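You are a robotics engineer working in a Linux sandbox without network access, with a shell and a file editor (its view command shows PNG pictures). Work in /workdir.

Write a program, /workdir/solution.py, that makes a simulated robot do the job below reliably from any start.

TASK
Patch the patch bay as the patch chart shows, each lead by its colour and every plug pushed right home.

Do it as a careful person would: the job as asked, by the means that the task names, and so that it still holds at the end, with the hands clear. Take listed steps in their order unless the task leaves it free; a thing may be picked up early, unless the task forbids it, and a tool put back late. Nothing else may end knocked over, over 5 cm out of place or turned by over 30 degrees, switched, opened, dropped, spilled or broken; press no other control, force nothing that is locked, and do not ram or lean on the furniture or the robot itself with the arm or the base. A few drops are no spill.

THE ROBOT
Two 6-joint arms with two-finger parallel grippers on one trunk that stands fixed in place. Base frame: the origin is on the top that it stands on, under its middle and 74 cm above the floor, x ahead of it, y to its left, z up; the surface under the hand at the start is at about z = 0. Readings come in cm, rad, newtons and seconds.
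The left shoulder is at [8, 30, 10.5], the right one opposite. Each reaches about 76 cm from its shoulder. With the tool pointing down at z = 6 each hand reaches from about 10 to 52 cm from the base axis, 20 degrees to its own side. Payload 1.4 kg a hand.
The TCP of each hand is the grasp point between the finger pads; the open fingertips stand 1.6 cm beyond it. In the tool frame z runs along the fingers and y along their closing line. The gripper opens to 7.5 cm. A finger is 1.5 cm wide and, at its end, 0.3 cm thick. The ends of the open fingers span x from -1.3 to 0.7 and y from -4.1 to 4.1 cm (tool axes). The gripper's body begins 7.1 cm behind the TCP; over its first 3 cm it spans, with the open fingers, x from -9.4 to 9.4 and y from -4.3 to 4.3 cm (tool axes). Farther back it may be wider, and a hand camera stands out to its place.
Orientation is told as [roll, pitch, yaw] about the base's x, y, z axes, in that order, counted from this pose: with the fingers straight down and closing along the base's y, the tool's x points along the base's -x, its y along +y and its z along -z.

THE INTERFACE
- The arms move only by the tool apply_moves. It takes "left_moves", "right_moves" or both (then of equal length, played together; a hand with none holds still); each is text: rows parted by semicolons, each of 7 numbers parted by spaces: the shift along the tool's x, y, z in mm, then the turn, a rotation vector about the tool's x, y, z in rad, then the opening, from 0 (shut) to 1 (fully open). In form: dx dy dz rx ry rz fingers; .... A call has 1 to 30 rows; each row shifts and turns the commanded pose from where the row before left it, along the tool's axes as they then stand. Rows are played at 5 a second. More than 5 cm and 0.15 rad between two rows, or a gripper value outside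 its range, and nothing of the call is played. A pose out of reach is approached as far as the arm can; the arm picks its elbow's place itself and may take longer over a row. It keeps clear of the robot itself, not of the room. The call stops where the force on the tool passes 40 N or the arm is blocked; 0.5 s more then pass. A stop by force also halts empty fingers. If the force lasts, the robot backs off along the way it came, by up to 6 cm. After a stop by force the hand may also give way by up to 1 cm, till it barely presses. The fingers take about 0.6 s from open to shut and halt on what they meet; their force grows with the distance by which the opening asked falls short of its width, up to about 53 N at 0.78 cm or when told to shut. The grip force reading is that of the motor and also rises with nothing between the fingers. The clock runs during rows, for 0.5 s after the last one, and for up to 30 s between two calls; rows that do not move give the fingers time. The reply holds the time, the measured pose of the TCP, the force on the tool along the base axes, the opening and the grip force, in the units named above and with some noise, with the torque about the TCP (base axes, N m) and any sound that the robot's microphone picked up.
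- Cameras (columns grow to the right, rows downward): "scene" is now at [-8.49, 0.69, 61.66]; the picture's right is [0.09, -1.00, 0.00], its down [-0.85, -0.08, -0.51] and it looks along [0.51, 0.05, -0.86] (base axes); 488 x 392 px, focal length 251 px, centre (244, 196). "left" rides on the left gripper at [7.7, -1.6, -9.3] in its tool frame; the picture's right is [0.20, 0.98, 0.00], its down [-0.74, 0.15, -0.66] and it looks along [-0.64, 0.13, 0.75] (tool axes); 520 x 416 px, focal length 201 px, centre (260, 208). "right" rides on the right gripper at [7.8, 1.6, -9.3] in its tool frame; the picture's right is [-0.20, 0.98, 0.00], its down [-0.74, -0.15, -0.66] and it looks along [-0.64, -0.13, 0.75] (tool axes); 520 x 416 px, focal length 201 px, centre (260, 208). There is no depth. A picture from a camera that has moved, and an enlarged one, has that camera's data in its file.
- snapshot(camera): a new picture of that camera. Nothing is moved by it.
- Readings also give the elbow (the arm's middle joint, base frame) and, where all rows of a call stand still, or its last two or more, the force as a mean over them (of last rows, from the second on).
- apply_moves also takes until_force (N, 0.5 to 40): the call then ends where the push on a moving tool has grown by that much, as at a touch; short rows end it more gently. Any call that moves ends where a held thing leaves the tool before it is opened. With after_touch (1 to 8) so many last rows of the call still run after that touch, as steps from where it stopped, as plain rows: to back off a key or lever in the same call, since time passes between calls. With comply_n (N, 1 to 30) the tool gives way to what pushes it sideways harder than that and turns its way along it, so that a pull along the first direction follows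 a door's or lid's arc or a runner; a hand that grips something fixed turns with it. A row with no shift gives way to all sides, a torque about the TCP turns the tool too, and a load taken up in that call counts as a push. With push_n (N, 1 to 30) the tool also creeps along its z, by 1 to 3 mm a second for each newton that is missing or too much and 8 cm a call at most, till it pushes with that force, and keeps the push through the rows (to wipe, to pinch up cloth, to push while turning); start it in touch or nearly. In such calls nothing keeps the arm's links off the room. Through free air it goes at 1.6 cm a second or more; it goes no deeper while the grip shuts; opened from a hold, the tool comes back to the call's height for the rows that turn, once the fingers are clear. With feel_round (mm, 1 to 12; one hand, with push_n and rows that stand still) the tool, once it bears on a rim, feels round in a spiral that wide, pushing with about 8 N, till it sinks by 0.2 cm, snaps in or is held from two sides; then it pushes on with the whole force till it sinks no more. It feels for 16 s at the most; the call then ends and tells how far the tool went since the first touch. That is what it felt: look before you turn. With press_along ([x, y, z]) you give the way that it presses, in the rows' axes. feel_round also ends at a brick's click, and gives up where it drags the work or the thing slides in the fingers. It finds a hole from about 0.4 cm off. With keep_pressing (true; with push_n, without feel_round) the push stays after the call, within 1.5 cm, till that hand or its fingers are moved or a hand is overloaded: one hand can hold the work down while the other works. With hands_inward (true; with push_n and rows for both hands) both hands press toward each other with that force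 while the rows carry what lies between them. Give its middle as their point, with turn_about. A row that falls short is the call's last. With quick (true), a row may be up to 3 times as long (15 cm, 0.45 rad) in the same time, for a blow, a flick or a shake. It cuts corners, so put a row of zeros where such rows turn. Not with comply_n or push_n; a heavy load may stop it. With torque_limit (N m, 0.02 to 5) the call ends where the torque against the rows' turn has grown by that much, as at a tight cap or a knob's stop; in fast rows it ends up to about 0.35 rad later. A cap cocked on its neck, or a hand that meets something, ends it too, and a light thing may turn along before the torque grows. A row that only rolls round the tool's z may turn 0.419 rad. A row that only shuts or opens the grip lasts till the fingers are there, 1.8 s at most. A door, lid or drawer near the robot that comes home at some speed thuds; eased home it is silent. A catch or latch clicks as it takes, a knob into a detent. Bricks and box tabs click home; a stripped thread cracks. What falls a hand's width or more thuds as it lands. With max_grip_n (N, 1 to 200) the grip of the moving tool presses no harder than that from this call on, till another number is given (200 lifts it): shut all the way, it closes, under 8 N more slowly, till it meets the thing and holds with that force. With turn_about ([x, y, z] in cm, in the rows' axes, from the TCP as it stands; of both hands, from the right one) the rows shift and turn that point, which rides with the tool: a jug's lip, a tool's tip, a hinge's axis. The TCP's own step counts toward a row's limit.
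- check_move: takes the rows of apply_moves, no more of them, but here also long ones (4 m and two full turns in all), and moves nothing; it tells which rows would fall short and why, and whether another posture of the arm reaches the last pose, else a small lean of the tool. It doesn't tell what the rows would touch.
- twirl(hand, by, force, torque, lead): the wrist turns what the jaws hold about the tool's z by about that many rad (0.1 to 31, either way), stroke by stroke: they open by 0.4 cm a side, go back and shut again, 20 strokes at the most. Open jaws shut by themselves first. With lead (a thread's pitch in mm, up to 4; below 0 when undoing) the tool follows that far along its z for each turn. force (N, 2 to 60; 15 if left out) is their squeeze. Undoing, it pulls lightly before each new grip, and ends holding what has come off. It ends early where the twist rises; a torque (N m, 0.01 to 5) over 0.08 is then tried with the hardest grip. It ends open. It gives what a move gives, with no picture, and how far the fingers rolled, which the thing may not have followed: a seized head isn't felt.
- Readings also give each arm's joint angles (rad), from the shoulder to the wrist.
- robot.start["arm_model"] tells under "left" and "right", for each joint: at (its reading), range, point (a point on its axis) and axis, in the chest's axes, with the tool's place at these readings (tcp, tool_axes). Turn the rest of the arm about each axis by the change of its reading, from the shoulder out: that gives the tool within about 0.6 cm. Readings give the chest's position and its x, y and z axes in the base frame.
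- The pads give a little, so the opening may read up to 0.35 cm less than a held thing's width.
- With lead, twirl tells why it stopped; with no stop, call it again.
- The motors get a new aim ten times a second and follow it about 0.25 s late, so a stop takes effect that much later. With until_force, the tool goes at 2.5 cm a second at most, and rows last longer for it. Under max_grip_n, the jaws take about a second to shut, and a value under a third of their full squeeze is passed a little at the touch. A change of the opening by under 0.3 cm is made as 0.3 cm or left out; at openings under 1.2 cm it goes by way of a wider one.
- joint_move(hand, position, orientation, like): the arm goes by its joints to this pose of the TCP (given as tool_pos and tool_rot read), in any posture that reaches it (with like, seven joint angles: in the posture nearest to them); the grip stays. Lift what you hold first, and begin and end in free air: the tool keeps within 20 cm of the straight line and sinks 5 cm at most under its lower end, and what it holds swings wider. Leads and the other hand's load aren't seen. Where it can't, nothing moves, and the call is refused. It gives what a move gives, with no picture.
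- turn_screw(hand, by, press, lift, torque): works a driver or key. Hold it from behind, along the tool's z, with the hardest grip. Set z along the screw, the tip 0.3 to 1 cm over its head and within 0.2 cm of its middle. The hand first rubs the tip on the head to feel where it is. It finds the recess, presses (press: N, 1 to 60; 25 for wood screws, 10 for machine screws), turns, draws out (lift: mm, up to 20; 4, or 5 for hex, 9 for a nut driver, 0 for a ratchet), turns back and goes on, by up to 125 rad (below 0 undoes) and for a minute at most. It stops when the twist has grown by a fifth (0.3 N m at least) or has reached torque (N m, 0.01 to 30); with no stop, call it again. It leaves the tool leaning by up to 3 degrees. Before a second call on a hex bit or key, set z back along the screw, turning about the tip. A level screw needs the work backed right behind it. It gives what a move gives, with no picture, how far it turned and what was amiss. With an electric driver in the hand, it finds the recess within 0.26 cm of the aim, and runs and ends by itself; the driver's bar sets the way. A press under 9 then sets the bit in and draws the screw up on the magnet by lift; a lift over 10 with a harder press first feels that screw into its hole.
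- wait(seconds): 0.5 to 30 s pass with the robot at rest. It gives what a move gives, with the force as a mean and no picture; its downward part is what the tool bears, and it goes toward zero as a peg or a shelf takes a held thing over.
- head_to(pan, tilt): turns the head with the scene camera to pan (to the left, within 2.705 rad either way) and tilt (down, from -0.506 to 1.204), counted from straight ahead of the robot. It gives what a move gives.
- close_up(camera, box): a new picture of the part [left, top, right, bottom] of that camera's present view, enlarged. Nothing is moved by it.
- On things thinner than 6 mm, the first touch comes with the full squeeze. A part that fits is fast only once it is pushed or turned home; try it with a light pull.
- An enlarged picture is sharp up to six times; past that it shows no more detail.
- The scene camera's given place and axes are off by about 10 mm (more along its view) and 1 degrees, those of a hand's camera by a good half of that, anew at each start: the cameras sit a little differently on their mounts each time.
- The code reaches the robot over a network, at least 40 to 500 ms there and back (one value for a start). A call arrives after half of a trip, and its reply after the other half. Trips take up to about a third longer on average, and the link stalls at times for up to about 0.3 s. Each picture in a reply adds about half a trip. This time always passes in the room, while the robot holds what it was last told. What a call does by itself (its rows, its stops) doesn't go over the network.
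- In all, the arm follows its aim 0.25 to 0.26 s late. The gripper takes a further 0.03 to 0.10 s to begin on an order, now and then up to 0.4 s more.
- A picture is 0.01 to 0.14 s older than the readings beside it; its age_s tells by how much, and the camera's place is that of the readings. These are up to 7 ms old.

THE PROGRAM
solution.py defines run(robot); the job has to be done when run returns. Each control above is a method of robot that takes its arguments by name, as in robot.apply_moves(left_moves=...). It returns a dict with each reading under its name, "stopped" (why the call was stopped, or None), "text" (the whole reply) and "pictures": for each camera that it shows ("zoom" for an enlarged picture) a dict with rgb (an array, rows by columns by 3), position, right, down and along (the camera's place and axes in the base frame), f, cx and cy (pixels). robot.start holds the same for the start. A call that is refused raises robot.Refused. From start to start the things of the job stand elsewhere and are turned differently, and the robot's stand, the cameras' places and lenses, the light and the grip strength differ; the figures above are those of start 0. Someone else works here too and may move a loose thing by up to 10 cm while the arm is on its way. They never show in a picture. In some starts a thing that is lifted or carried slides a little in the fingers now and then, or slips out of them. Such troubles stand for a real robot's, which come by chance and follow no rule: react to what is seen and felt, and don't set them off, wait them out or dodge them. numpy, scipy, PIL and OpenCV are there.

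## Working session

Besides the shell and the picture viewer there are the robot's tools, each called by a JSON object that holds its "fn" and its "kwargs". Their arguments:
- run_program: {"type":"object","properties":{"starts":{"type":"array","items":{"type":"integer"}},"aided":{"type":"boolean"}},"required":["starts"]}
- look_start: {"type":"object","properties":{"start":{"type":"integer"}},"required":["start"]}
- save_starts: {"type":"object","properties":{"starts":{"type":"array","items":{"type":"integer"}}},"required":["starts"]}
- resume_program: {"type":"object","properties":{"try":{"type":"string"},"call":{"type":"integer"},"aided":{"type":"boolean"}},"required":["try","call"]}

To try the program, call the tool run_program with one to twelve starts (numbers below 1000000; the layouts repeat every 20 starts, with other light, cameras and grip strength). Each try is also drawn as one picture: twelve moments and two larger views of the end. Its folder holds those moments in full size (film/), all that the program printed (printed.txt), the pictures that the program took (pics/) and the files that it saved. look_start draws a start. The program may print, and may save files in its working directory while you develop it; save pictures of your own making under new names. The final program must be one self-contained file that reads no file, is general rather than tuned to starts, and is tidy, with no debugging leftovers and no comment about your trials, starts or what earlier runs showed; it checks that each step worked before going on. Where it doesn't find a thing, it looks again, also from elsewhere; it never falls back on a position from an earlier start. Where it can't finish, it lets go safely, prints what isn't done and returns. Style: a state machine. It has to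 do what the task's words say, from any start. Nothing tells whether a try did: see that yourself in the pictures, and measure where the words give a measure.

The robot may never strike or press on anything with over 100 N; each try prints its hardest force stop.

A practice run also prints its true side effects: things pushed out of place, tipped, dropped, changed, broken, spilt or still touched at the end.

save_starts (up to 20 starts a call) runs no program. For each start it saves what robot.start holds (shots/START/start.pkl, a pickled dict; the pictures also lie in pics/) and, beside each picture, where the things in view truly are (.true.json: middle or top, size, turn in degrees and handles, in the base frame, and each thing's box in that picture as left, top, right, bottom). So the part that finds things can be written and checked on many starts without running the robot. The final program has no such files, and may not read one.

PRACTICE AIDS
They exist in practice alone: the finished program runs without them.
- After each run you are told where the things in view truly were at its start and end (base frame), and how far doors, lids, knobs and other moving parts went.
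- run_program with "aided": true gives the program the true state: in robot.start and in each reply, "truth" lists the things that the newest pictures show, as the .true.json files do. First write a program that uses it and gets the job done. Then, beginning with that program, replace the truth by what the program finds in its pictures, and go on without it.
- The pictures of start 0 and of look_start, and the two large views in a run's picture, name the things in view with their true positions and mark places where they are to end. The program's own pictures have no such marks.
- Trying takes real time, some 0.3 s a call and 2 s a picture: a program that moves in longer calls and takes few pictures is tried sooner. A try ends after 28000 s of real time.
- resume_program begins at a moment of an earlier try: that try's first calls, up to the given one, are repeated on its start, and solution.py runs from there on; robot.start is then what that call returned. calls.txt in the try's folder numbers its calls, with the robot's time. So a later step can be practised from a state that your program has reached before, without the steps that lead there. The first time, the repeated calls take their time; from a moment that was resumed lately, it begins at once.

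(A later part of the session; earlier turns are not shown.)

```bash
cd /workdir && cat src/h_eyes.py
```

```text
# ---------------------------------------------------------------- looking

HEAD_TILT = 0.95
DOTS_Z, BOARD_LEAN = 13.5, 0.45                     # the height of the chart's lower dots, and its board's lean in rad
ALL_ROUND = heading(np.arange(0, 360, 7.5))
HELD_AXES = heading(np.arange(10, 60, 7))[:, [1, 2, 0]]    # how a plug can lie between the pads
FINGER_TIP = np.array([0.45, 0.12, FINGER_END])     # the corner that the camera sees, beyond half the gap


def level_pose(pose):
    return Pose(np.array([*pose.p[:2], PANEL_Z]), about_z(bearing(pose.R[:, 0])))


def fan(axis, about, degrees):
    return turn(np.radians(degrees)[:, None] * about) @ axis


class Head:
    """The scene camera, set level by the bay's panel."""

    def __init__(self, link, tilt):
        self.link = link
        link.robot.head_to(pan=0.0, tilt=tilt)
        picture = link.picture('scene')
        self.tone = white_balance(picture)
        self.lens = View(picture, self.tone)
        self.shift, self.rotation = np.zeros(3), np.eye(3)

    def look(self, points=None, margin=0, pixels=None):
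        if points is not None:
            pixels = self.lens.project(points)
        box = None if pixels is None else zoom_box(self.lens, pixels, margin)
        return View(self.link.picture('scene', box), self.tone).move(self.shift, self.rotation)

    def look_at_bay(self, bay):
        corners = np.array([[x, y, 0] for x in (-9, 9) for y in (-16, 16)])
        return self.look(bay.p + corners @ bay.R.T)

    def find_bay(self, print_, patches, last=None):
        """The panel's pose and the view that shows it."""
        for anew in (last is None, True):
            if anew:
                poses = [Pose(np.array([32, 0, PANEL_Z]), about_z(a)) for a in range(-45, 46, 3)]
                last = search_panel(self.look(), print_, poses, 16)[0]
            view = self.look_at_bay(last)
            poses = [Pose(last.p, about_z(a) @ last.R) for a in (-3, 0, 3)]
            panel, worth = locate_panel(view, print_, poses, 6, (2, 0.03), patches)
            note('scene bay', panel.p, round(bearing(panel.R[:, 0]), 1), round(worth, 1))  #DBG
            if worth > 6:
                return panel, view
        raise Setback("the bay isn't in view")

    def set_level(self, panel):
        self.rotation = turn_onto(panel.R[:, 2], UP)
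        middle = self.lens.eye + self.rotation @ (panel.p - self.lens.eye)
        self.shift = UP * (PANEL_Z - middle[2])
        self.lens.move(self.shift, self.rotation)
        return level_pose(Pose(middle, self.rotation @ panel.R))

    def read_chart(self):
        """The chart, and the pose of its board, which leans back."""
        middle = chart_middle(self.lens)
        for half in (70, 95, 55):
            view = self.look(pixels=[middle + [15, 0]], margin=np.array([half, 1]))
            found = read_chart(view)
            if found:
                dots = view.on_plane(found[1][1], DOTS_Z * UP)
                return found[0], Pose(dots.mean(axis=0), about_z(bearing(dots[0] - dots[-1]) - 90) @ turn([0, BOARD_LEAN, 0]))
        raise Setback("the chart can't be read")


def lying_plugs(view, room, colour, near=None, reach=np.inf):
    """Plugs of a colour that lie on the table, in a view."""
    def hidden(points):
        """Whether the line of sight to these points passes through a hand that holds a plug, a plugged-in plug or the bay."""
        behind, sights = np.zeros(len(points), bool), unit(points - view.eye)
        for side, arm in room.arms.items():
            if arm.load is not None:
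                for ball in np.vstack([room.figure(side).body, plug_balls(placed(arm.load, arm.pose)) + [0, 0, 0, 1.2]]):
                    behind |= np.linalg.norm(np.cross(sights, ball[:3] - view.eye), axis=1) < 0.9 * ball[3]
        for z in (*np.arange(1.0, 11.1), PANEL_Z):
            on_way = points + (view.eye - points) * ((z - points[:, 2:]) / (view.eye[2] - points[:, 2:]))
            behind |= (z <= PANEL_Z) & (room.from_bay(on_way * [1, 1, 0] + UP) < -0.6)
            for jack, plugged in room.seated.items():
                if plugged == colour and z > PANEL_Z:
                    behind |= np.linalg.norm((on_way - room.mouth(jack))[:, :2], axis=1) < 1.4
        return behind

    def allowed(points):
        fits = (room.from_bay(points) > -0.05) & (points[:, 0] > 4) & (points[:, 0] < 54)
        return fits & (np.linalg.norm((points - middle)[:, :2], axis=1) < reach) & ~hidden(points)

    middle = np.array([*(room.bay.p if near is None else near)[:2], BARREL_RADIUS])
    return best_apart(find_plugs(view, colour, middle, UP, ALL_ROUND, allowed))


def best_apart(plugs):
    """The plugs by their score, without those that repeat a better one."""
    kept = []
    for plug in sorted(plugs, key=lambda plug: -plug.score):
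        if all(flat_distance(plug.centre, other.centre) > 1.3 for other in kept):
            kept.append(plug)
    return kept


def calibrate(arm):
    """Finds where the hand's camera really sits, by where it shows the fingertips at two openings."""
    views, tips = [], []
    for gap in (STROKE, 2.5):
        arm.grip(gap)
        views.append(arm.look([FINGER_TIP * [1, 0, 1]], 5.0))
        tips.append([FINGER_TIP * [1, y, 1] + [0, y * arm.gap / 2, 0] for y in (-1, 1)])
    down = unit(views[0].project(FINGER_TIP - [0.5, 0, 1]) - views[0].project(FINGER_TIP))
    seen = [(view, tip, pixel) for view, other, pair in zip(views, views[::-1], tips)
            for tip, pixel in zip(pair, finger_tips(view, other, down))]
    mark(views[1], 'fingers', points=[p for _, _, p in seen])  #DBG
    if len(seen) < 4:
        return False
    fit = least_squares(lambda x: np.concatenate([view.project(tip - x) - pixel for view, tip, pixel in seen]),
                        np.zeros(3), loss='soft_l1')
    note('mount', arm.hand, fit.x, fit.fun)  #DBG
    if np.abs(fit.fun).max() > 5 or np.linalg.norm(fit.x) > 2.5:
        return False
    arm.mount = arm.mount + fit.x
    return True


def rest_height(axes):
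    """How high the barrel's middle is when a plug with that axis rests on its barrel or on its tip."""
    return np.maximum(BARREL_RADIUS + BARREL_HALF * np.abs(axes[..., 2]), PIN_RADIUS - TIP * axes[..., 2])


def match_lying(view, colour, guess, reach):
    """The pose of a plug near a guess in a close view. Its cable may hold its rear up."""
    def unlikely(centres, axes):
        return 0.02 * (centres[:, 2] - rest_height(axes)) ** 2 + 0.05 * np.abs(axes[:, 2]) + 0.2 * np.maximum(axes[:, 2], 0)

    level = fan(heading(bearing(guess.axis)), UP, np.arange(-42, 43, 6))
    found = find_plugs(view, colour, guess.centre, UP, np.vstack([level, unit(level - 0.35 * UP), -level]),
                       lambda points: np.linalg.norm(points - guess.centre, axis=1) < reach, 0.15, 0.3)
    like, fits = view.likeness(colour), []
    for rough, slope, ahead, lift in itertools.product(found[:2], (0, 0.2, 0.5), (0, 0.5), (-0.3, 0.7)):
        axis = unit(heading(bearing(rough.axis)) - slope * UP)
        centre = view.on_plane(view.project(rough.centre + ahead * rough.axis), UP * (rest_height(axis) + lift))
        if rough.score > 0.6 * found[0].score:
            fits.append(match_plug(view, like, Plug(centre, axis, 0.0), unlikely))
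    best = max(fits, key=lambda plug: plug.score - 0.03 * flat_distance(plug.centre, guess.centre), default=None)
    note('lying', [round(p.score, 2) for p in fits], best and (best.centre, best.axis))  #DBG
    mark(view, 'lying', [best] if best else [], guess=guess, colour=colour)  #DBG
    if best is None or best.score < 0.4:
        return None
    return best._replace(centre=np.array([*best.centre[:2], rest_height(best.axis)]))


def sight_lying(arm, colour, guess):
    """A lying plug's pose from a hand's close look."""
    expected = within(guess, arm.pose)
    return match_lying(arm.look([expected.centre + 1.2 * expected.axis], 4.2).placed(arm.pose), colour, guess, 2.4)


def match_offered(view, colour, guess, reach):
    """The pose of an upright plug within `reach` of a guess, in a close view; None if none shows clearly."""
    def unlikely(centres, axes):
        """How the plug leans toward the camera is left for last, as it shows least."""
        return 0.04 * np.sum((centres - guess.centre) ** 2, axis=1) / reach ** 2 + 1 - axes @ guess.axis + 1.5 * ((axes - guess.axis) @ sight) ** 2

    like, sight = view.likeness(colour, upright=True), unit(guess.centre - view.eye)
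    aside = unit(np.cross(sight, guess.axis))
    grid = np.mgrid[-reach:reach:0.15, -reach:reach:0.3, -12:13:6].reshape(3, -1).T
    centres, axes = guess.centre + grid[:, :2] @ [aside, np.cross(aside, sight)], fan(guess.axis, sight, grid[:, 2])
    logs = cv2.GaussianBlur(view.logs, (0, 0), 0.09 * view.f / np.linalg.norm(guess.centre - view.eye))
    worths = contour_worths(view, like, logs, centres, axes, 0.18) - unlikely(centres, axes)
    starts, fits = [], []
    for k in np.argsort(-worths):
        if len(starts) < 4 and all(np.linalg.norm(centres[k] - other.centre) > 0.7 for other in starts):
            starts.append(Plug(centres[k], axes[k], 0.0))
    for start in starts:
        rough = match_plug(view, like, start, unlikely)
        fit = fit_plug(view, like, rough, (0.8, 0.03), (0.2, 0.12, 0.08))
        fits.append(fit._replace(score=0.7 * rough.score + 0.3 * fit.score))
    best = max(fits, key=lambda plug: plug.score)
    leans = fit_leans(view, like, best, fan(best.axis, aside, np.arange(-28, 29, 7)))
    plug = max(leans, key=lambda plug: plug.score - 0.2 * np.linalg.norm(plug.axis - guess.axis))
    note('sight', [round(p.score, 2) for p in fits], plug.centre - guess.centre, plug.axis, [round(100 * p.score) for p in leans])  #DBG
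    mark(view, 'offer', [plug], guess=guess, colour=colour, reach=reach)  #DBG
    return plug if best.score > 0.63 else None


def sight_offered(arm, colour, guess, reach):
    """The pose of the plug that the other hand holds up, from a hand's close look."""
    expected = within(guess, arm.pose)
    view = arm.look([expected.centre + 1.2 * expected.axis], reach + 3.0)
    return match_offered(view.placed(arm.pose), colour, guess, reach)


class Held:
    """The plug in the hand that plugs it in, in that tool's axes, as its camera shows it."""

    def __init__(self, arm, colour, plug):
        self.arm, self.colour, self.plug, self.views = arm, colour, plug, []
        self.seen = False      # whether the last look showed it

    @property
    def root(self):
        return self.plug.centre + BARREL_HALF * self.plug.axis

    @property
    def tip(self):
        return self.plug.centre + TIP * self.plug.axis

    def follow(self, view):
        """Finds the barrel's front again, which may have moved in the fingers."""
        like = view.likeness(self.colour, upright=True)
        guesses = [self.plug._replace(centre=self.plug.centre + d * self.plug.axis) for d in (0, -0.5, 0.5, -1.0, 1.0)]
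        fits = [fit_plug(view, like, guesses[0], (0.3, 0.03), (0.25, 0.12, 0.08), True)]
        if fits[0].score < 0.72:
            fits += [fit_plug(view, like, guess, (0.4, 0.08), held=True) for guess in guesses]
        fit = max(fits, key=lambda plug: plug.score)
        self.seen = fit.score > 0.4
        if not self.seen:
            mark(view, 'lost', [fit], guess=self.plug, colour=self.colour); note('follow lost', fit.score)  #DBG
            return
        shift = fit.centre + BARREL_HALF * fit.axis - self.root
        moved = np.linalg.norm(np.cross(shift, unit(self.root - view.eye))) > 0.08
        note('follow', round(fit.score, 2), shift, 'MOVED' * int(moved))  #DBG
        if moved:
            self.plug, self.views = fit, []

    def measure(self):
        """Looks closely at the plug while its tip is in free air. It may have swung between the pads."""
        if not 0.9 < self.arm.gap < 1.6:
            raise Setback(f'the {self.colour} plug has left the fingers')
        view = self.arm.look([self.root - self.plug.axis, self.root + PIN_LENGTH * HELD_AXES[-1]], 0.9)
        self.follow(view)
        if not self.seen:
            return
        self.views.append(view)
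        like = view.likeness(self.colour, upright=True)
        barrels = fit_leans(view, like, self.plug, HELD_AXES, True)
        least = max(barrel.score for barrel in barrels) - 0.17
        fits = [(barrel.score, aim_at_tip(self.views, barrel, 0.035)) for barrel in barrels if barrel.score > least]
        plug = max(fits, key=lambda fit: 1.5 * fit[0] + fit[1].score - 0.2 * np.linalg.norm(fit[1].axis - self.plug.axis))[1]
        self.plug = aim_at_tip(self.views, fit_plug(view, like, plug, (0.5, 0.003), (0.08,), True), 0.03)
        mark(view, 'held', [self.plug], colour=self.colour)  #DBG
        note('held', self.plug.centre, np.degrees([np.arctan2(*self.plug.axis[[0, 2]]), self.plug.axis[1]]), 'tip', self.tip, round(self.plug.score, 2), [round(100 * p.score) for p in barrels])  #DBG


class Target:
    """A jack as the plugging hand's camera shows it.

    The hand is turned a few degrees from its readings; `skew` is that turn, found by the level panel.
    """

    def __init__(self, arm, room, print_, jack):
        self.arm, self.room, self.print_, self.jack = arm, room, print_, jack
        self.panel, self.skew = room.bay, np.eye(3)

    @property
    def mouth(self):
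        return self.panel.p + self.panel.R @ JACKS[self.jack]

    @property
    def hand(self):
        pose = self.arm.pose
        return Pose(pose.p, self.skew @ pose.R)

    def offset(self, point):
        """Where a point of the tool is, from the jack's mouth."""
        return self.hand.p + self.hand.R @ point - self.mouth

    def depth(self, plug):
        """How deep a held plug is in the jack, by where the camera's line to the barrel's rim passes over it."""
        eye = self.offset(self.arm.lens.eye + self.arm.mount)
        rim = self.offset(plug.centre + BARREL_HALF * plug.axis) + BARREL_RADIUS * heading(bearing(eye))
        return PIN_LENGTH - eye[2] + (eye[2] - rim[2]) * (np.hypot(*eye[:2]) - BARREL_RADIUS) / flat_distance(rim, eye)

    def pose(self, plug, yaw, height, aside=0.0):
        """The pose to ask of the arm for the plug's tip to stand at that height over the jack."""
        pose = over_jack(self.panel, self.jack, plug, yaw, height)
        return Pose(pose.p + aside, self.skew.T @ pose.R)

    def adopt(self, panel, hand):
        upright = turn_onto(panel.R[:, 2], UP)
        self.skew = upright @ self.skew
        self.panel = Pose(hand.p + upright @ (panel.p - hand.p), upright @ panel.R)

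    def search(self):
        """Finds the panel in the whole picture, though the bay may have been moved. Tells whether it did."""
        def merit(fit):
            return fit[1] + 2.5 * ends_seen(view, fit[0]) + (flat_distance(fit[0].p, self.panel.p) < 2.8)

        hand, patches = self.hand, JACK_PATCHES + LABEL_PATCHES
        view = self.arm.look().placed(hand)
        found = [fit_panel(view, self.print_, patches, self.panel, (1, 0.05))]
        for reach, yaws in ((3, (-4, 0, 4)), (13, range(-20, 21, 5))):
            turns = [turn(np.radians(angles)) for angles in itertools.product((-4, 0, 4), (-4, 0, 4), yaws)]
            poses = [Pose(hand.p + Q @ (self.panel.p - hand.p), Q @ self.panel.R) for Q in turns]
            found.append(locate_panel(view, self.print_, poses, reach, (1.0, 0.06)))
            best = max(found, key=lambda fit: fit[1])[0]
            found += [fit_panel(view, self.print_, patches, shifted(best, y * best.R[:, 1]), (1, 0.03)) for y in (-8, -4, 4, 8)]
            found.sort(key=merit, reverse=True)
            panel, worth = found[0]
            rival = max([merit(fit) for fit in found if flat_distance(fit[0].p, panel.p) > 2], default=0)
            note('search', reach, round(worth, 1), round(merit(found[0]), 1), round(rival, 1), panel.p - self.panel.p, np.degrees(rotvec(panel.R @ self.panel.R.T)))  #DBG
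            if worth > 3.2 and merit(found[0]) > max(rival + 1.5, 7):
                mark(view, 'panel', panel=panel)  #DBG
                self.adopt(panel, hand)
                return True
        mark(view, 'nopanel', panel=panel)  #DBG
        return False

    def look(self, held=None):
        """A look at the jack and a plug at it. Tells whether the panel is about where it was thought to be."""
        hand = self.hand
        inward = self.panel.p + self.panel.R @ (JACKS[self.jack] * [0, 0.7, 0])
        spots = (np.array([self.mouth, inward]) - hand.p) @ hand.R
        close = self.arm.look([*spots, HOLD + HELD.axis], 3.0)
        if held is not None:
            held.follow(close)
        patches = JACK_PATCHES + LABEL_PATCHES
        fits = [fit_panel(close.placed(hand), self.print_, patches, self.panel, (0.5, 0.015))]
        if fits[0][1] < 4:
            fits.append(fit_panel(self.arm.look().placed(hand), self.print_, patches, self.panel, (0.5, 0.015)))
        panel, worth = max(fits, key=lambda fit: fit[1])
        shift = np.linalg.norm(panel.p + panel.R @ JACKS[self.jack] - self.mouth)
        found = worth > 1.3 and shift < 0.25 + 0.3 * worth
        if found:
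            self.adopt(panel, hand)
        mark(close.placed(self.hand), 'jack', [placed(held.plug, self.hand)] if held else [], self.panel, self.mouth, colour=held and held.colour)  #DBG
        note('jack', found, round(worth, 1), round(shift, 2), *(('tip', self.offset(held.tip), 'root', self.offset(held.root)) if held else ()), 'skew', np.degrees(rotvec(self.skew)))  #DBG
        return found
```

```bash
cd /workdir && sed -n 385,445p src/k_job.py; cat sm.py | head -60; ls runs | tail -8
```

```text
            if arm.gap > PIN_WIDTH[0]:
                break
        width = PIN_WIDTH if self.by_pin else BARREL_WIDTH
        self.check_grip(arm, width)
        arm.load, self.sides[self.colour] = within(self.plug, pose), arm.side
        self.back_off(arm, 2.2 * UP - 0.5 * pose.R[:, 2])
        self.check_grip(arm, width)
        if self.by_pin:
            self.strikes = 0
            return self.onward()
        return State.FREE if self.colour in self.catches else State.SHIFT

    def free(self):
        """Draws the lead out from under the bay. It is free once it follows the hand without holding it back."""
        arm = self.giver
        path = way_out(self.room, arm.side, arm.pose, arm.load, self.catches[self.colour])
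        arm.follow(path, free=False)
        held_back = np.linalg.norm(arm.pose.p - path[-1].p)
        note('free', self.catches[self.colour], path[0].p, path[-1].p, held_back)  #DBG
        arm.relax()
        self.check_grip(arm, BARREL_WIDTH)
        if held_back < 2 and np.linalg.norm(arm.pose.p - self.catches[self.colour]) > CABLE - 5:
            del self.catches[self.colour]
        return State.SHIFT

    def shift(self):
        """Lays the giver's plug where its pin can be taken."""
        self.lay_down(self.giver)
        self.setbacks[self.colour] += 0.5
        return State.SURVEY

    # -- handing over

    def offer(self):
        """Trails the lead to the front, from under any other, and stands its plug up between the hands."""
        arm, tether = self.giver, self.tether(self.giver)
        self.check_grip(arm, PIN_WIDTH)
        if not self.is_parked(self.taker):
            self.travel(self.taker, ready(self.taker.side))
        way = meeting(self.room, arm.side, arm.load, self.end if tether is None else tether, tether is not None)
        note('meeting', way.give.p, way.yaw)  #DBG
        x, y, z = arm.pose.p
        front = eased(arm.side, Pose(np.array([min(x, way.give.p[0]), np.clip(y, -20, 20), z]), arm.pose.R))
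        if (tether is None and flat_distance(front.p, arm.pose.p) > 3 and leeway(joints_for(arm.side, front)) > 0.04
                and self.room.clearance(arm.side, front, arm.gap, arm.load) > 1):
            self.travel(arm, front)
        self.travel(arm, way.give)
        self.check_grip(arm, PIN_WIDTH)
        if np.linalg.norm(arm.pose.p - way.give.p) > 2 and tether is None:
            self.catches[self.colour] = self.room.catch(self.plug)[0]
            return State.SHIFT
        self.yaw, self.end = way.yaw, way.give.p
        return State.TAKE

    def close_in(self, yaw):
        """Shuts the taker's fingers round the offered barrel. Gives the plug in its axes, or None after backing off."""
        taker, offered = self.taker, placed(self.giver.load, self.giver.pose)
        plug = offered._replace(centre=offered.centre + self.discord[taker.side])
        goal = planned = barrel_hold(plug, yaw)
        # Wide fingers pass a cable that leans aside, but would take in one that hangs down again.
        taker.opening, gap = 1.0, LOOKING_GAP if self.plugged_jack(self.colour) is None else WIDE_GAP
#!/usr/bin/env python3
"""one-line-per-pick summary of logs"""
import sys,glob,re
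for d in sorted(glob.glob('/workdir/runs/%s_start*'%sys.argv[1])):
    try: L=open(d+'/log.txt').read().split('\n')
    except Exception: print(d,'no log'); continue
    print('##',d.split('/')[-1]); cur=''; pic=0; ok=0
    for l in L:
        w=l.split()
        if l.startswith('  pic'): pic=int(w[1])
        elif l.startswith('====='):
            if w[1]=='APPROACH':
                if cur: print(cur)
                cur=' t%.0f #%d %s'%(float(w[-1]),pic+1,w[2])
            elif w[1] in('FREE','SHIFT','OFFER','TAKE','ENTER','PRESS','REGRIP','REVISIT','SEARCH','DRAW','PULL','AIM'): cur+=' '+w[1][:2]+w[1][2]*(w[1][0]=='R')
            if w[1]=='ENTER': cur=cur[:-3]+'%s%s#%d EN'%(w[3][1:],w[4][:-1],pic+1)
        elif l.startswith('SETBACK'): cur+=' !!#%d '%pic+l[8:100]
        elif l.startswith('free'): cur+='(%s)'%w[-1]
        elif l.startswith('press'): cur+=' %s%s:%s'%(w[1],'s'*('snap' in l),w[-1])
        elif l.startswith('released'): cur+=' OK '+w[1]; ok+=1
        elif l.startswith('jack') and cur.rstrip('.').endswith('EN'): cur+='.'
        elif l.startswith('NOTE'): cur+=' <'+l[5:]+'>'
    print(cur); print(' seated',ok)
038_start64
038_start70
038_start72
038_start75
039_start81
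039_start84
039_start85
039_start86
```

```bash
cd /workdir && grep -nE "=====|SETBACK|press |NOTE" runs/039_start86/log.txt | cut -c1-170
```

```text
1:===== SET_UP None None 0.00
14:===== SURVEY None None 12.20
21:===== APPROACH yellow None 12.20
26:===== PICK yellow None 27.00
35:===== OFFER yellow None 34.20
39:===== TAKE yellow None 39.60
59:===== DRAW yellow None 60.60
68:===== APPROACH yellow None 76.60
73:===== PICK yellow None 87.40
82:===== AIM yellow None 94.20
97:===== ENTER yellow (0 2) 100.20
109:===== PRESS yellow (0 2) 104.80
114:press 14  1.28 2.03
119:press 18 snap 2.34 3.08
120:===== RELEASE yellow (0 2) 111.60
125:===== OFFER yellow (0 2) 115.90
129:===== TAKE yellow (0 2) 121.80
149:===== AIM yellow (0 2) 141.00
160:===== ENTER yellow (1 4) 146.90
172:===== PRESS yellow (1 4) 151.70
177:press 14  1.23 2.05
182:press 18 snap 2.31 3.01
183:===== RELEASE yellow (1 4) 158.40
188:===== SURVEY yellow (1 4) 162.80
196:===== APPROACH green (1 4) 167.10
201:===== PICK green (1 4) 177.70
210:===== OFFER green (1 4) 184.70
213:===== TAKE green (1 4) 189.90
237:===== DRAW green (1 4) 213.50
246:===== APPROACH green (1 4) 229.40
251:===== PICK green (1 4) 240.60
260:===== AIM green (1 4) 247.60
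275:===== ENTER green (1 1) 253.00
287:===== PRESS green (1 1) 258.00
292:press 14  1.05 1.97
297:press 18 snap 2.16 3.10
298:===== RELEASE green (1 1) 264.90
303:===== OFFER green (1 1) 269.20
307:===== TAKE green (1 1) 275.30
327:===== AIM green (1 1) 294.80
338:===== ENTER green (0 4) 301.30
350:===== PRESS green (0 4) 306.20
355:press 14  1.21 1.97
360:press 18  2.06 2.98
366:press 22  2.19 3.11
367:===== REGRIP green (0 4) 317.00
378:===== PRESS green (0 4) 323.60
383:press 14  2.19 2.70
388:press 18  2.19 2.81
393:press 22  2.21 2.77
398:press 24  2.32 2.81
399:===== PULL green (0 4) 337.70
403:SETBACK PULL the green plug doesn't go home
404:===== RECOVER green (0 4) 343.00
407:===== AIM green (0 4) 344.50
418:===== ENTER green (0 4) 349.00
430:===== PRESS green (0 4) 356.30
435:press 14  1.17 2.03
440:press 18  2.03 2.90
445:press 22 snap 2.07 2.92
446:===== RELEASE green (0 4) 366.90
451:===== SURVEY green (0 4) 371.90
459:===== APPROACH blue (0 4) 376.00
464:===== PICK blue (0 4) 386.60
473:===== OFFER blue (0 4) 394.00
476:===== TAKE blue (0 4) 400.30
482:SETBACK TAKE a move was cut short: out of reach
483:===== RECOVER blue (0 4) 407.40
489:===== OFFER blue (0 4) 416.40
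492:===== TAKE blue (0 4) 417.70
498:SETBACK TAKE a move was cut short: out of reach
499:===== RECOVER blue (0 4) 425.20
505:===== OFFER blue (0 4) 434.10
508:===== TAKE blue (0 4) 436.80
528:===== DRAW blue (0 4) 459.20
538:===== APPROACH blue (0 4) 475.80
549:===== PICK blue (0 4) 488.00
558:===== AIM blue (0 4) 495.20
573:===== ENTER blue (0 1) 505.60
593:===== PRESS blue (0 1) 514.90
598:press 14  0.91 1.84
603:press 18  1.44 2.35
608:press 22  1.83 2.75
609:===== REGRIP blue (0 1) 524.90
617:SETBACK REGRIP the right hand hasn't got the blue plug: its fingers are 0.99 cm apart
618:===== RECOVER blue (0 1) 531.80
624:===== OFFER blue (0 1) 541.40
627:===== TAKE blue (0 1) 545.20
648:NOTE stalled
688:NOTE stalled
690:SETBACK TAKE the right hand doesn't get round the blue plug
691:===== RECOVER blue (0 1) 590.60
697:===== OFFER blue (0 1) 599.30
700:===== TAKE blue (0 1) 600.40
717:NOTE stalled
736:NOTE gap 2.32
755:NOTE stalled
757:SETBACK TAKE the right hand doesn't get round the blue plug
758:===== RECOVER blue (0 1) 648.10
764:===== OFFER blue (0 1) 656.90
767:===== TAKE blue (0 1) 658.40
787:===== AIM blue (0 1) 677.80
788:SETBACK AIM the right hand doesn't reach the jack
789:===== RECOVER blue (1 0) 677.80
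800:===== SURVEY blue (1 0) 700.00
803:===== REVISIT blue (0 1) 700.00
811:===== REGRIP blue (0 1) 708.50
822:===== PRESS blue (0 1) 713.00
827:press 14  1.50 1.50
832:press 18  1.50 1.50
834:SETBACK PRESS a move was cut short: out of reach
835:===== RECOVER blue (0 1) 723.00
841:===== SURVEY blue (0 1) 730.10
848:===== REVISIT blue (0 1) 730.10
856:===== REGRIP blue (0 1) 746.00
867:===== PULL blue (0 1) 751.40
871:SETBACK PULL the blue plug doesn't come out
872:===== RECOVER blue (0 1) 756.20
878:===== SURVEY blue (0 1) 765.30
881:===== REVISIT blue (0 1) 765.30
890:===== REGRIP blue (0 1) 776.20
899:SETBACK REGRIP the left hand hasn't got the blue plug: its fingers are 0.3 cm apart
900:===== RECOVER blue (0 1) 780.60
906:===== SURVEY blue (0 1) 788.10
913:===== REVISIT blue (0 1) 788.10
921:===== REGRIP blue (0 1) 803.80
930:SETBACK REGRIP the right hand hasn't got the blue plug: its fingers are 0.0 cm apart
931:===== RECOVER blue (0 1) 808.70
937:===== SURVEY blue (0 1) 818.80
944:===== APPROACH white (0 1) 818.80
949:===== PICK white (0 1) 829.60
958:===== OFFER white (0 1) 837.20
961:===== TAKE white (0 1) 844.20
963:SETBACK TAKE a move was cut short: out of reach
964:===== RECOVER white (0 1) 850.20
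```

```bash
cd /workdir && sed -n 338,450p runs/039_start86/log.txt | cut -c1-220
```

```text
===== ENTER green (0 4) 301.30
follow 0.83 [-0.09  0.02  0.14] 
  pic 65 jack
jack True 5.50 0.55 tip [-0.5   0.05  2.32] root [-0.45  0.03  5.32] skew [ 7.19  1.31 -0.05]
  mv 303.8 l [28.15  3.74 12.62] lag [-0.01  0.24  0.1 ] F [ 2 -4  2] gap 1.25
follow 0.60 [-0.14  0.04  0.22] 
  pic 66 jack
jack True 4.10 0.11 tip [0.1  0.05 0.6 ] root [0.09 0.04 3.6 ] skew [ 7.37  1.25 -0.04]
  mv 306.2 l [28.09  3.61 10.95] lag [-0.07  0.15 -0.68] F [ 0 -1  2] gap 1.25
follow 0.48 [-0.15  0.01  0.27] 
  pic 67 jack
jack True 8.50 0.17 tip [ 0.17 -0.01 -1.03] root [0.16 0.02 1.97] skew [ 7.04  1.46 -0.06]
===== PRESS green (0 4) 306.20
  mv 310.0 l [27.71  3.57  9.58] lag [-2.44  3.08 -3.47] F [ 1 -4 14] gap 1.25
follow 0.53 [ 0.05 -0.08 -0.18] MOVED
  pic 68 jack
jack True 9.00 0.46 tip [-0.03 -0.09 -1.97] root [ 0.   -0.03  1.03] skew [ 7.09  0.71 -0.02]
press 14  1.21 1.97
  mv 313.5 l [27.45  3.57  8.51] lag [-3.31  4.06 -4.67] F [-1 -2 20] gap 1.25
follow 0.43 [-0.06 -0.02  0.31] MOVED
  pic 69 jack
jack True 8.00 0.31 tip [ 0.14 -0.11 -3.08] root [ 0.15 -0.06 -0.08] skew [6.96 0.23 0.01]
press 18  2.06 2.98
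  mv 317.0 l [27.21  3.57  8.21] lag [-4.18  4.93 -5.03] F [ 0 -1 21] gap 1.29
  pic 70 lost
follow lost 0.39
  pic 71 jack
jack True 7.10 0.30 tip [ 0.16 -0.07 -3.21] root [ 0.15 -0.07 -0.21] skew [ 6.77 -0.24  0.04]
press 22  2.19 3.11
===== REGRIP green (0 4) 317.00
  mv 319.1 l [27.73  3.33  8.87] lag [-0.52  0.24 -0.66] F [ 3 -4  4] gap 1.29
  mv 320.2 l [27.68  3.25  8.88] lag [-0.47  0.32 -0.67] F [ 2 -3  2] gap 2.47
follow 0.55 [-0.16  0.09 -0.41] MOVED
  pic 72 jack
jack True 8.00 0.92 tip [ 0.01 -0.08 -2.74] root [ 0.09 -0.03  0.26] skew [ 7.38  1.06 -0.04]
  mv 322.4 l [27.76  3.43  9.65] lag [-0.25 -0.    0.11] F [ 3 -2  1] gap 2.47
  mv 323.6 l [27.77  3.42  9.65] lag [-0.22  0.05  0.11] F [ 2 -1  1] gap 1.25
follow 0.53 [-0.2   0.06 -0.12] MOVED
  pic 73 jack
jack True 9.40 0.25 tip [-0.   -0.03 -2.71] root [ 0.06 -0.04  0.29] skew [ 7.44  1.32 -0.05]
===== PRESS green (0 4) 323.60
  mv 327.2 l [27.48  3.57  9.11] lag [-3.05  3.62 -4.26] F [-2 -3 16] gap 1.25
follow 0.53 [-0.07 -0.04 -0.03] MOVED
  pic 74 jack
jack True 9.30 0.53 tip [ 0.23 -0.01 -2.82] root [0.25 0.01 0.18] skew [7.56 0.19 0.02]
press 14  2.19 2.70
  mv 330.6 l [27.16  3.59  8.79] lag [-4.12  4.89 -5.28] F [ 1 -3 18] gap 1.25
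follow 0.55 [-0.05 -0.01 -0.04] 
  pic 75 jack
jack True 8.60 0.36 tip [ 0.35  0.05 -2.93] root [0.27 0.02 0.07] skew [ 7.46 -0.3   0.05]
press 18  2.19 2.81
  mv 334.2 l [27.07  3.64  8.46] lag [-5.24  6.07 -5.91] F [ 0 -2 21] gap 1.25
follow 0.53 [-0.11 -0.   -0.09] MOVED
  pic 76 jack
jack True 8.60 0.25 tip [ 0.28 -0.05 -2.91] root [ 0.31 -0.    0.09] skew [ 7.21 -0.63  0.08]
press 22  2.21 2.77
  mv 337.7 l [26.85  3.54  8.04] lag [-5.76  6.84 -6.24] F [ 0 -3 22] gap 1.25
follow 0.49 [ 0.03 -0.02 -0.21] MOVED
  pic 77 jack
jack True 8.60 0.34 tip [ 0.15 -0.04 -2.87] root [ 0.15 -0.04  0.13] skew [ 6.98 -1.12  0.11]
press 24  2.32 2.81
===== PULL green (0 4) 337.70
  mv 340.1 l [27.5   3.34  9.16] lag [-0.65  0.2  -1.12] F [-1  6  2] gap 1.25
  mv 342.2 l [26.74  3.66 13.89] lag [-0.21 -0.17  0.67] F [ 1  0 -3] gap 1.25
  mv 343.0 l [26.77  3.68 13.85] lag [-0.03 -0.02  0.04] F [1 0 1] gap 1.25
SETBACK PULL the green plug doesn't go home
===== RECOVER green (0 4) 343.00
  mv 343.7 r [ 25.95 -29.93  31.82] lag [-0.02  0.01  0.01] F [-1  1  0] gap 2.51
  mv 344.5 l [26.76  3.68 13.85] lag [0. 0. 0.] F [0 0 1] gap 1.25
===== AIM green (0 4) 344.50
  mv 345.9 l [20.63  5.03 15.62] lag [-0.07  0.21  0.31] F [ 1 -2 -1] gap 1.25
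follow 0.88 [ 0.08  0.03 -0.09] 
  pic 78 held
held [0.24 0.03 0.18] [32.57 -1.49] tip [ 2.71 -0.09  4.06] 0.94 (60 67 75 87 83 71 60 51)
search 3 10.50 16.50 8.60 [-0.29 -1.38  0.51] [-8.05  0.07 -0.59]
  pic 79 panel
  mv 349.0 l [27.    3.96 13.36] lag [ 0.46 -0.38  0.15] F [-2  3 -3] gap 1.25
follow 0.82 [-0.06  0.01  0.1 ] 
  pic 80 held
held [0.1  0.05 0.38] [33.52 -1.47] tip [ 2.64 -0.07  4.21] 0.70 (65 68 75 82 85 80 65 55)
===== ENTER green (0 4) 349.00
follow 0.79 [-0.07  0.02  0.11] 
  pic 81 jack
jack True 9.10 0.77 tip [-1.04  0.41  1.43] root [-0.88  0.34  4.42] skew [ 7.47  1.13 -0.09]
  mv 351.7 l [27.71  3.68 12.74] lag [0.07 0.11 0.04] F [ 1 -4  1] gap 1.25
follow 0.89 [-0.12  0.03  0.18] 
  pic 82 jack
jack True 7.10 0.18 tip [-0.01  0.1   0.66] root [-0.    0.11  3.66] skew [ 7.57  1.29 -0.1 ]
  mv 356.3 l [27.79  3.53 11.01] lag [-0.13  0.11 -0.71] F [-1 -1  2] gap 1.25
follow 0.57 [-0.   -0.01  0.01] 
  pic 83 jack
jack True 6.70 0.11 tip [ 0.17 -0.05 -1.01] root [ 0.15 -0.01  1.99] skew [ 7.58  0.99 -0.08]
===== PRESS green (0 4) 356.30
  mv 359.9 l [27.35  3.54  9.61] lag [-3.04  3.88 -4.32] F [ 0 -4 14] gap 1.25
follow 0.63 [-0.09 -0.03  0.05] 
  pic 84 jack
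jack True 7.60 0.57 tip [ 0.14  0.03 -2.07] root [0.11 0.01 0.93] skew [ 7.45 -0.17 -0.  ]
press 14  1.17 2.03
  mv 363.4 l [27.08  3.58  8.48] lag [-4.18  5.2  -5.41] F [-1 -3 19] gap 1.25
follow 0.62 [-0.15  0.02  0.37] 
  pic 85 jack
jack True 8.30 0.38 tip [ 0.11  0.   -2.93] root [ 0.08 -0.02  0.07] skew [ 7.25 -0.65  0.03]
press 18  2.03 2.90
  mv 366.9 l [26.93  3.57  8.06] lag [-5.24  6.51 -6.01] F [-1 -4 20] gap 1.25 heard: snap
follow 0.58 [-0.13  0.04  0.3 ] 
  pic 86 jack
jack True 8.20 0.42 tip [ 0.12 -0.05 -2.97] root [ 0.09 -0.05  0.03] skew [ 6.83 -1.13  0.06]
press 22 snap 2.07 2.92
===== RELEASE green (0 4) 366.90
  mv 369.2 l [27.58  3.36  9.08] lag [-0.65  0.21 -1.02] F [0 2 3] gap 1.25
  mv 370.4 l [27.63  3.38  9.22] lag [-0.7   0.19 -1.16] F [0 0 4] gap 2.43
released 2.07
  mv 371.9 l [25.85  4.2  15.66] lag [ 0.05 -0.11  0.63] F [ 0  0 -3] gap 2.47
```

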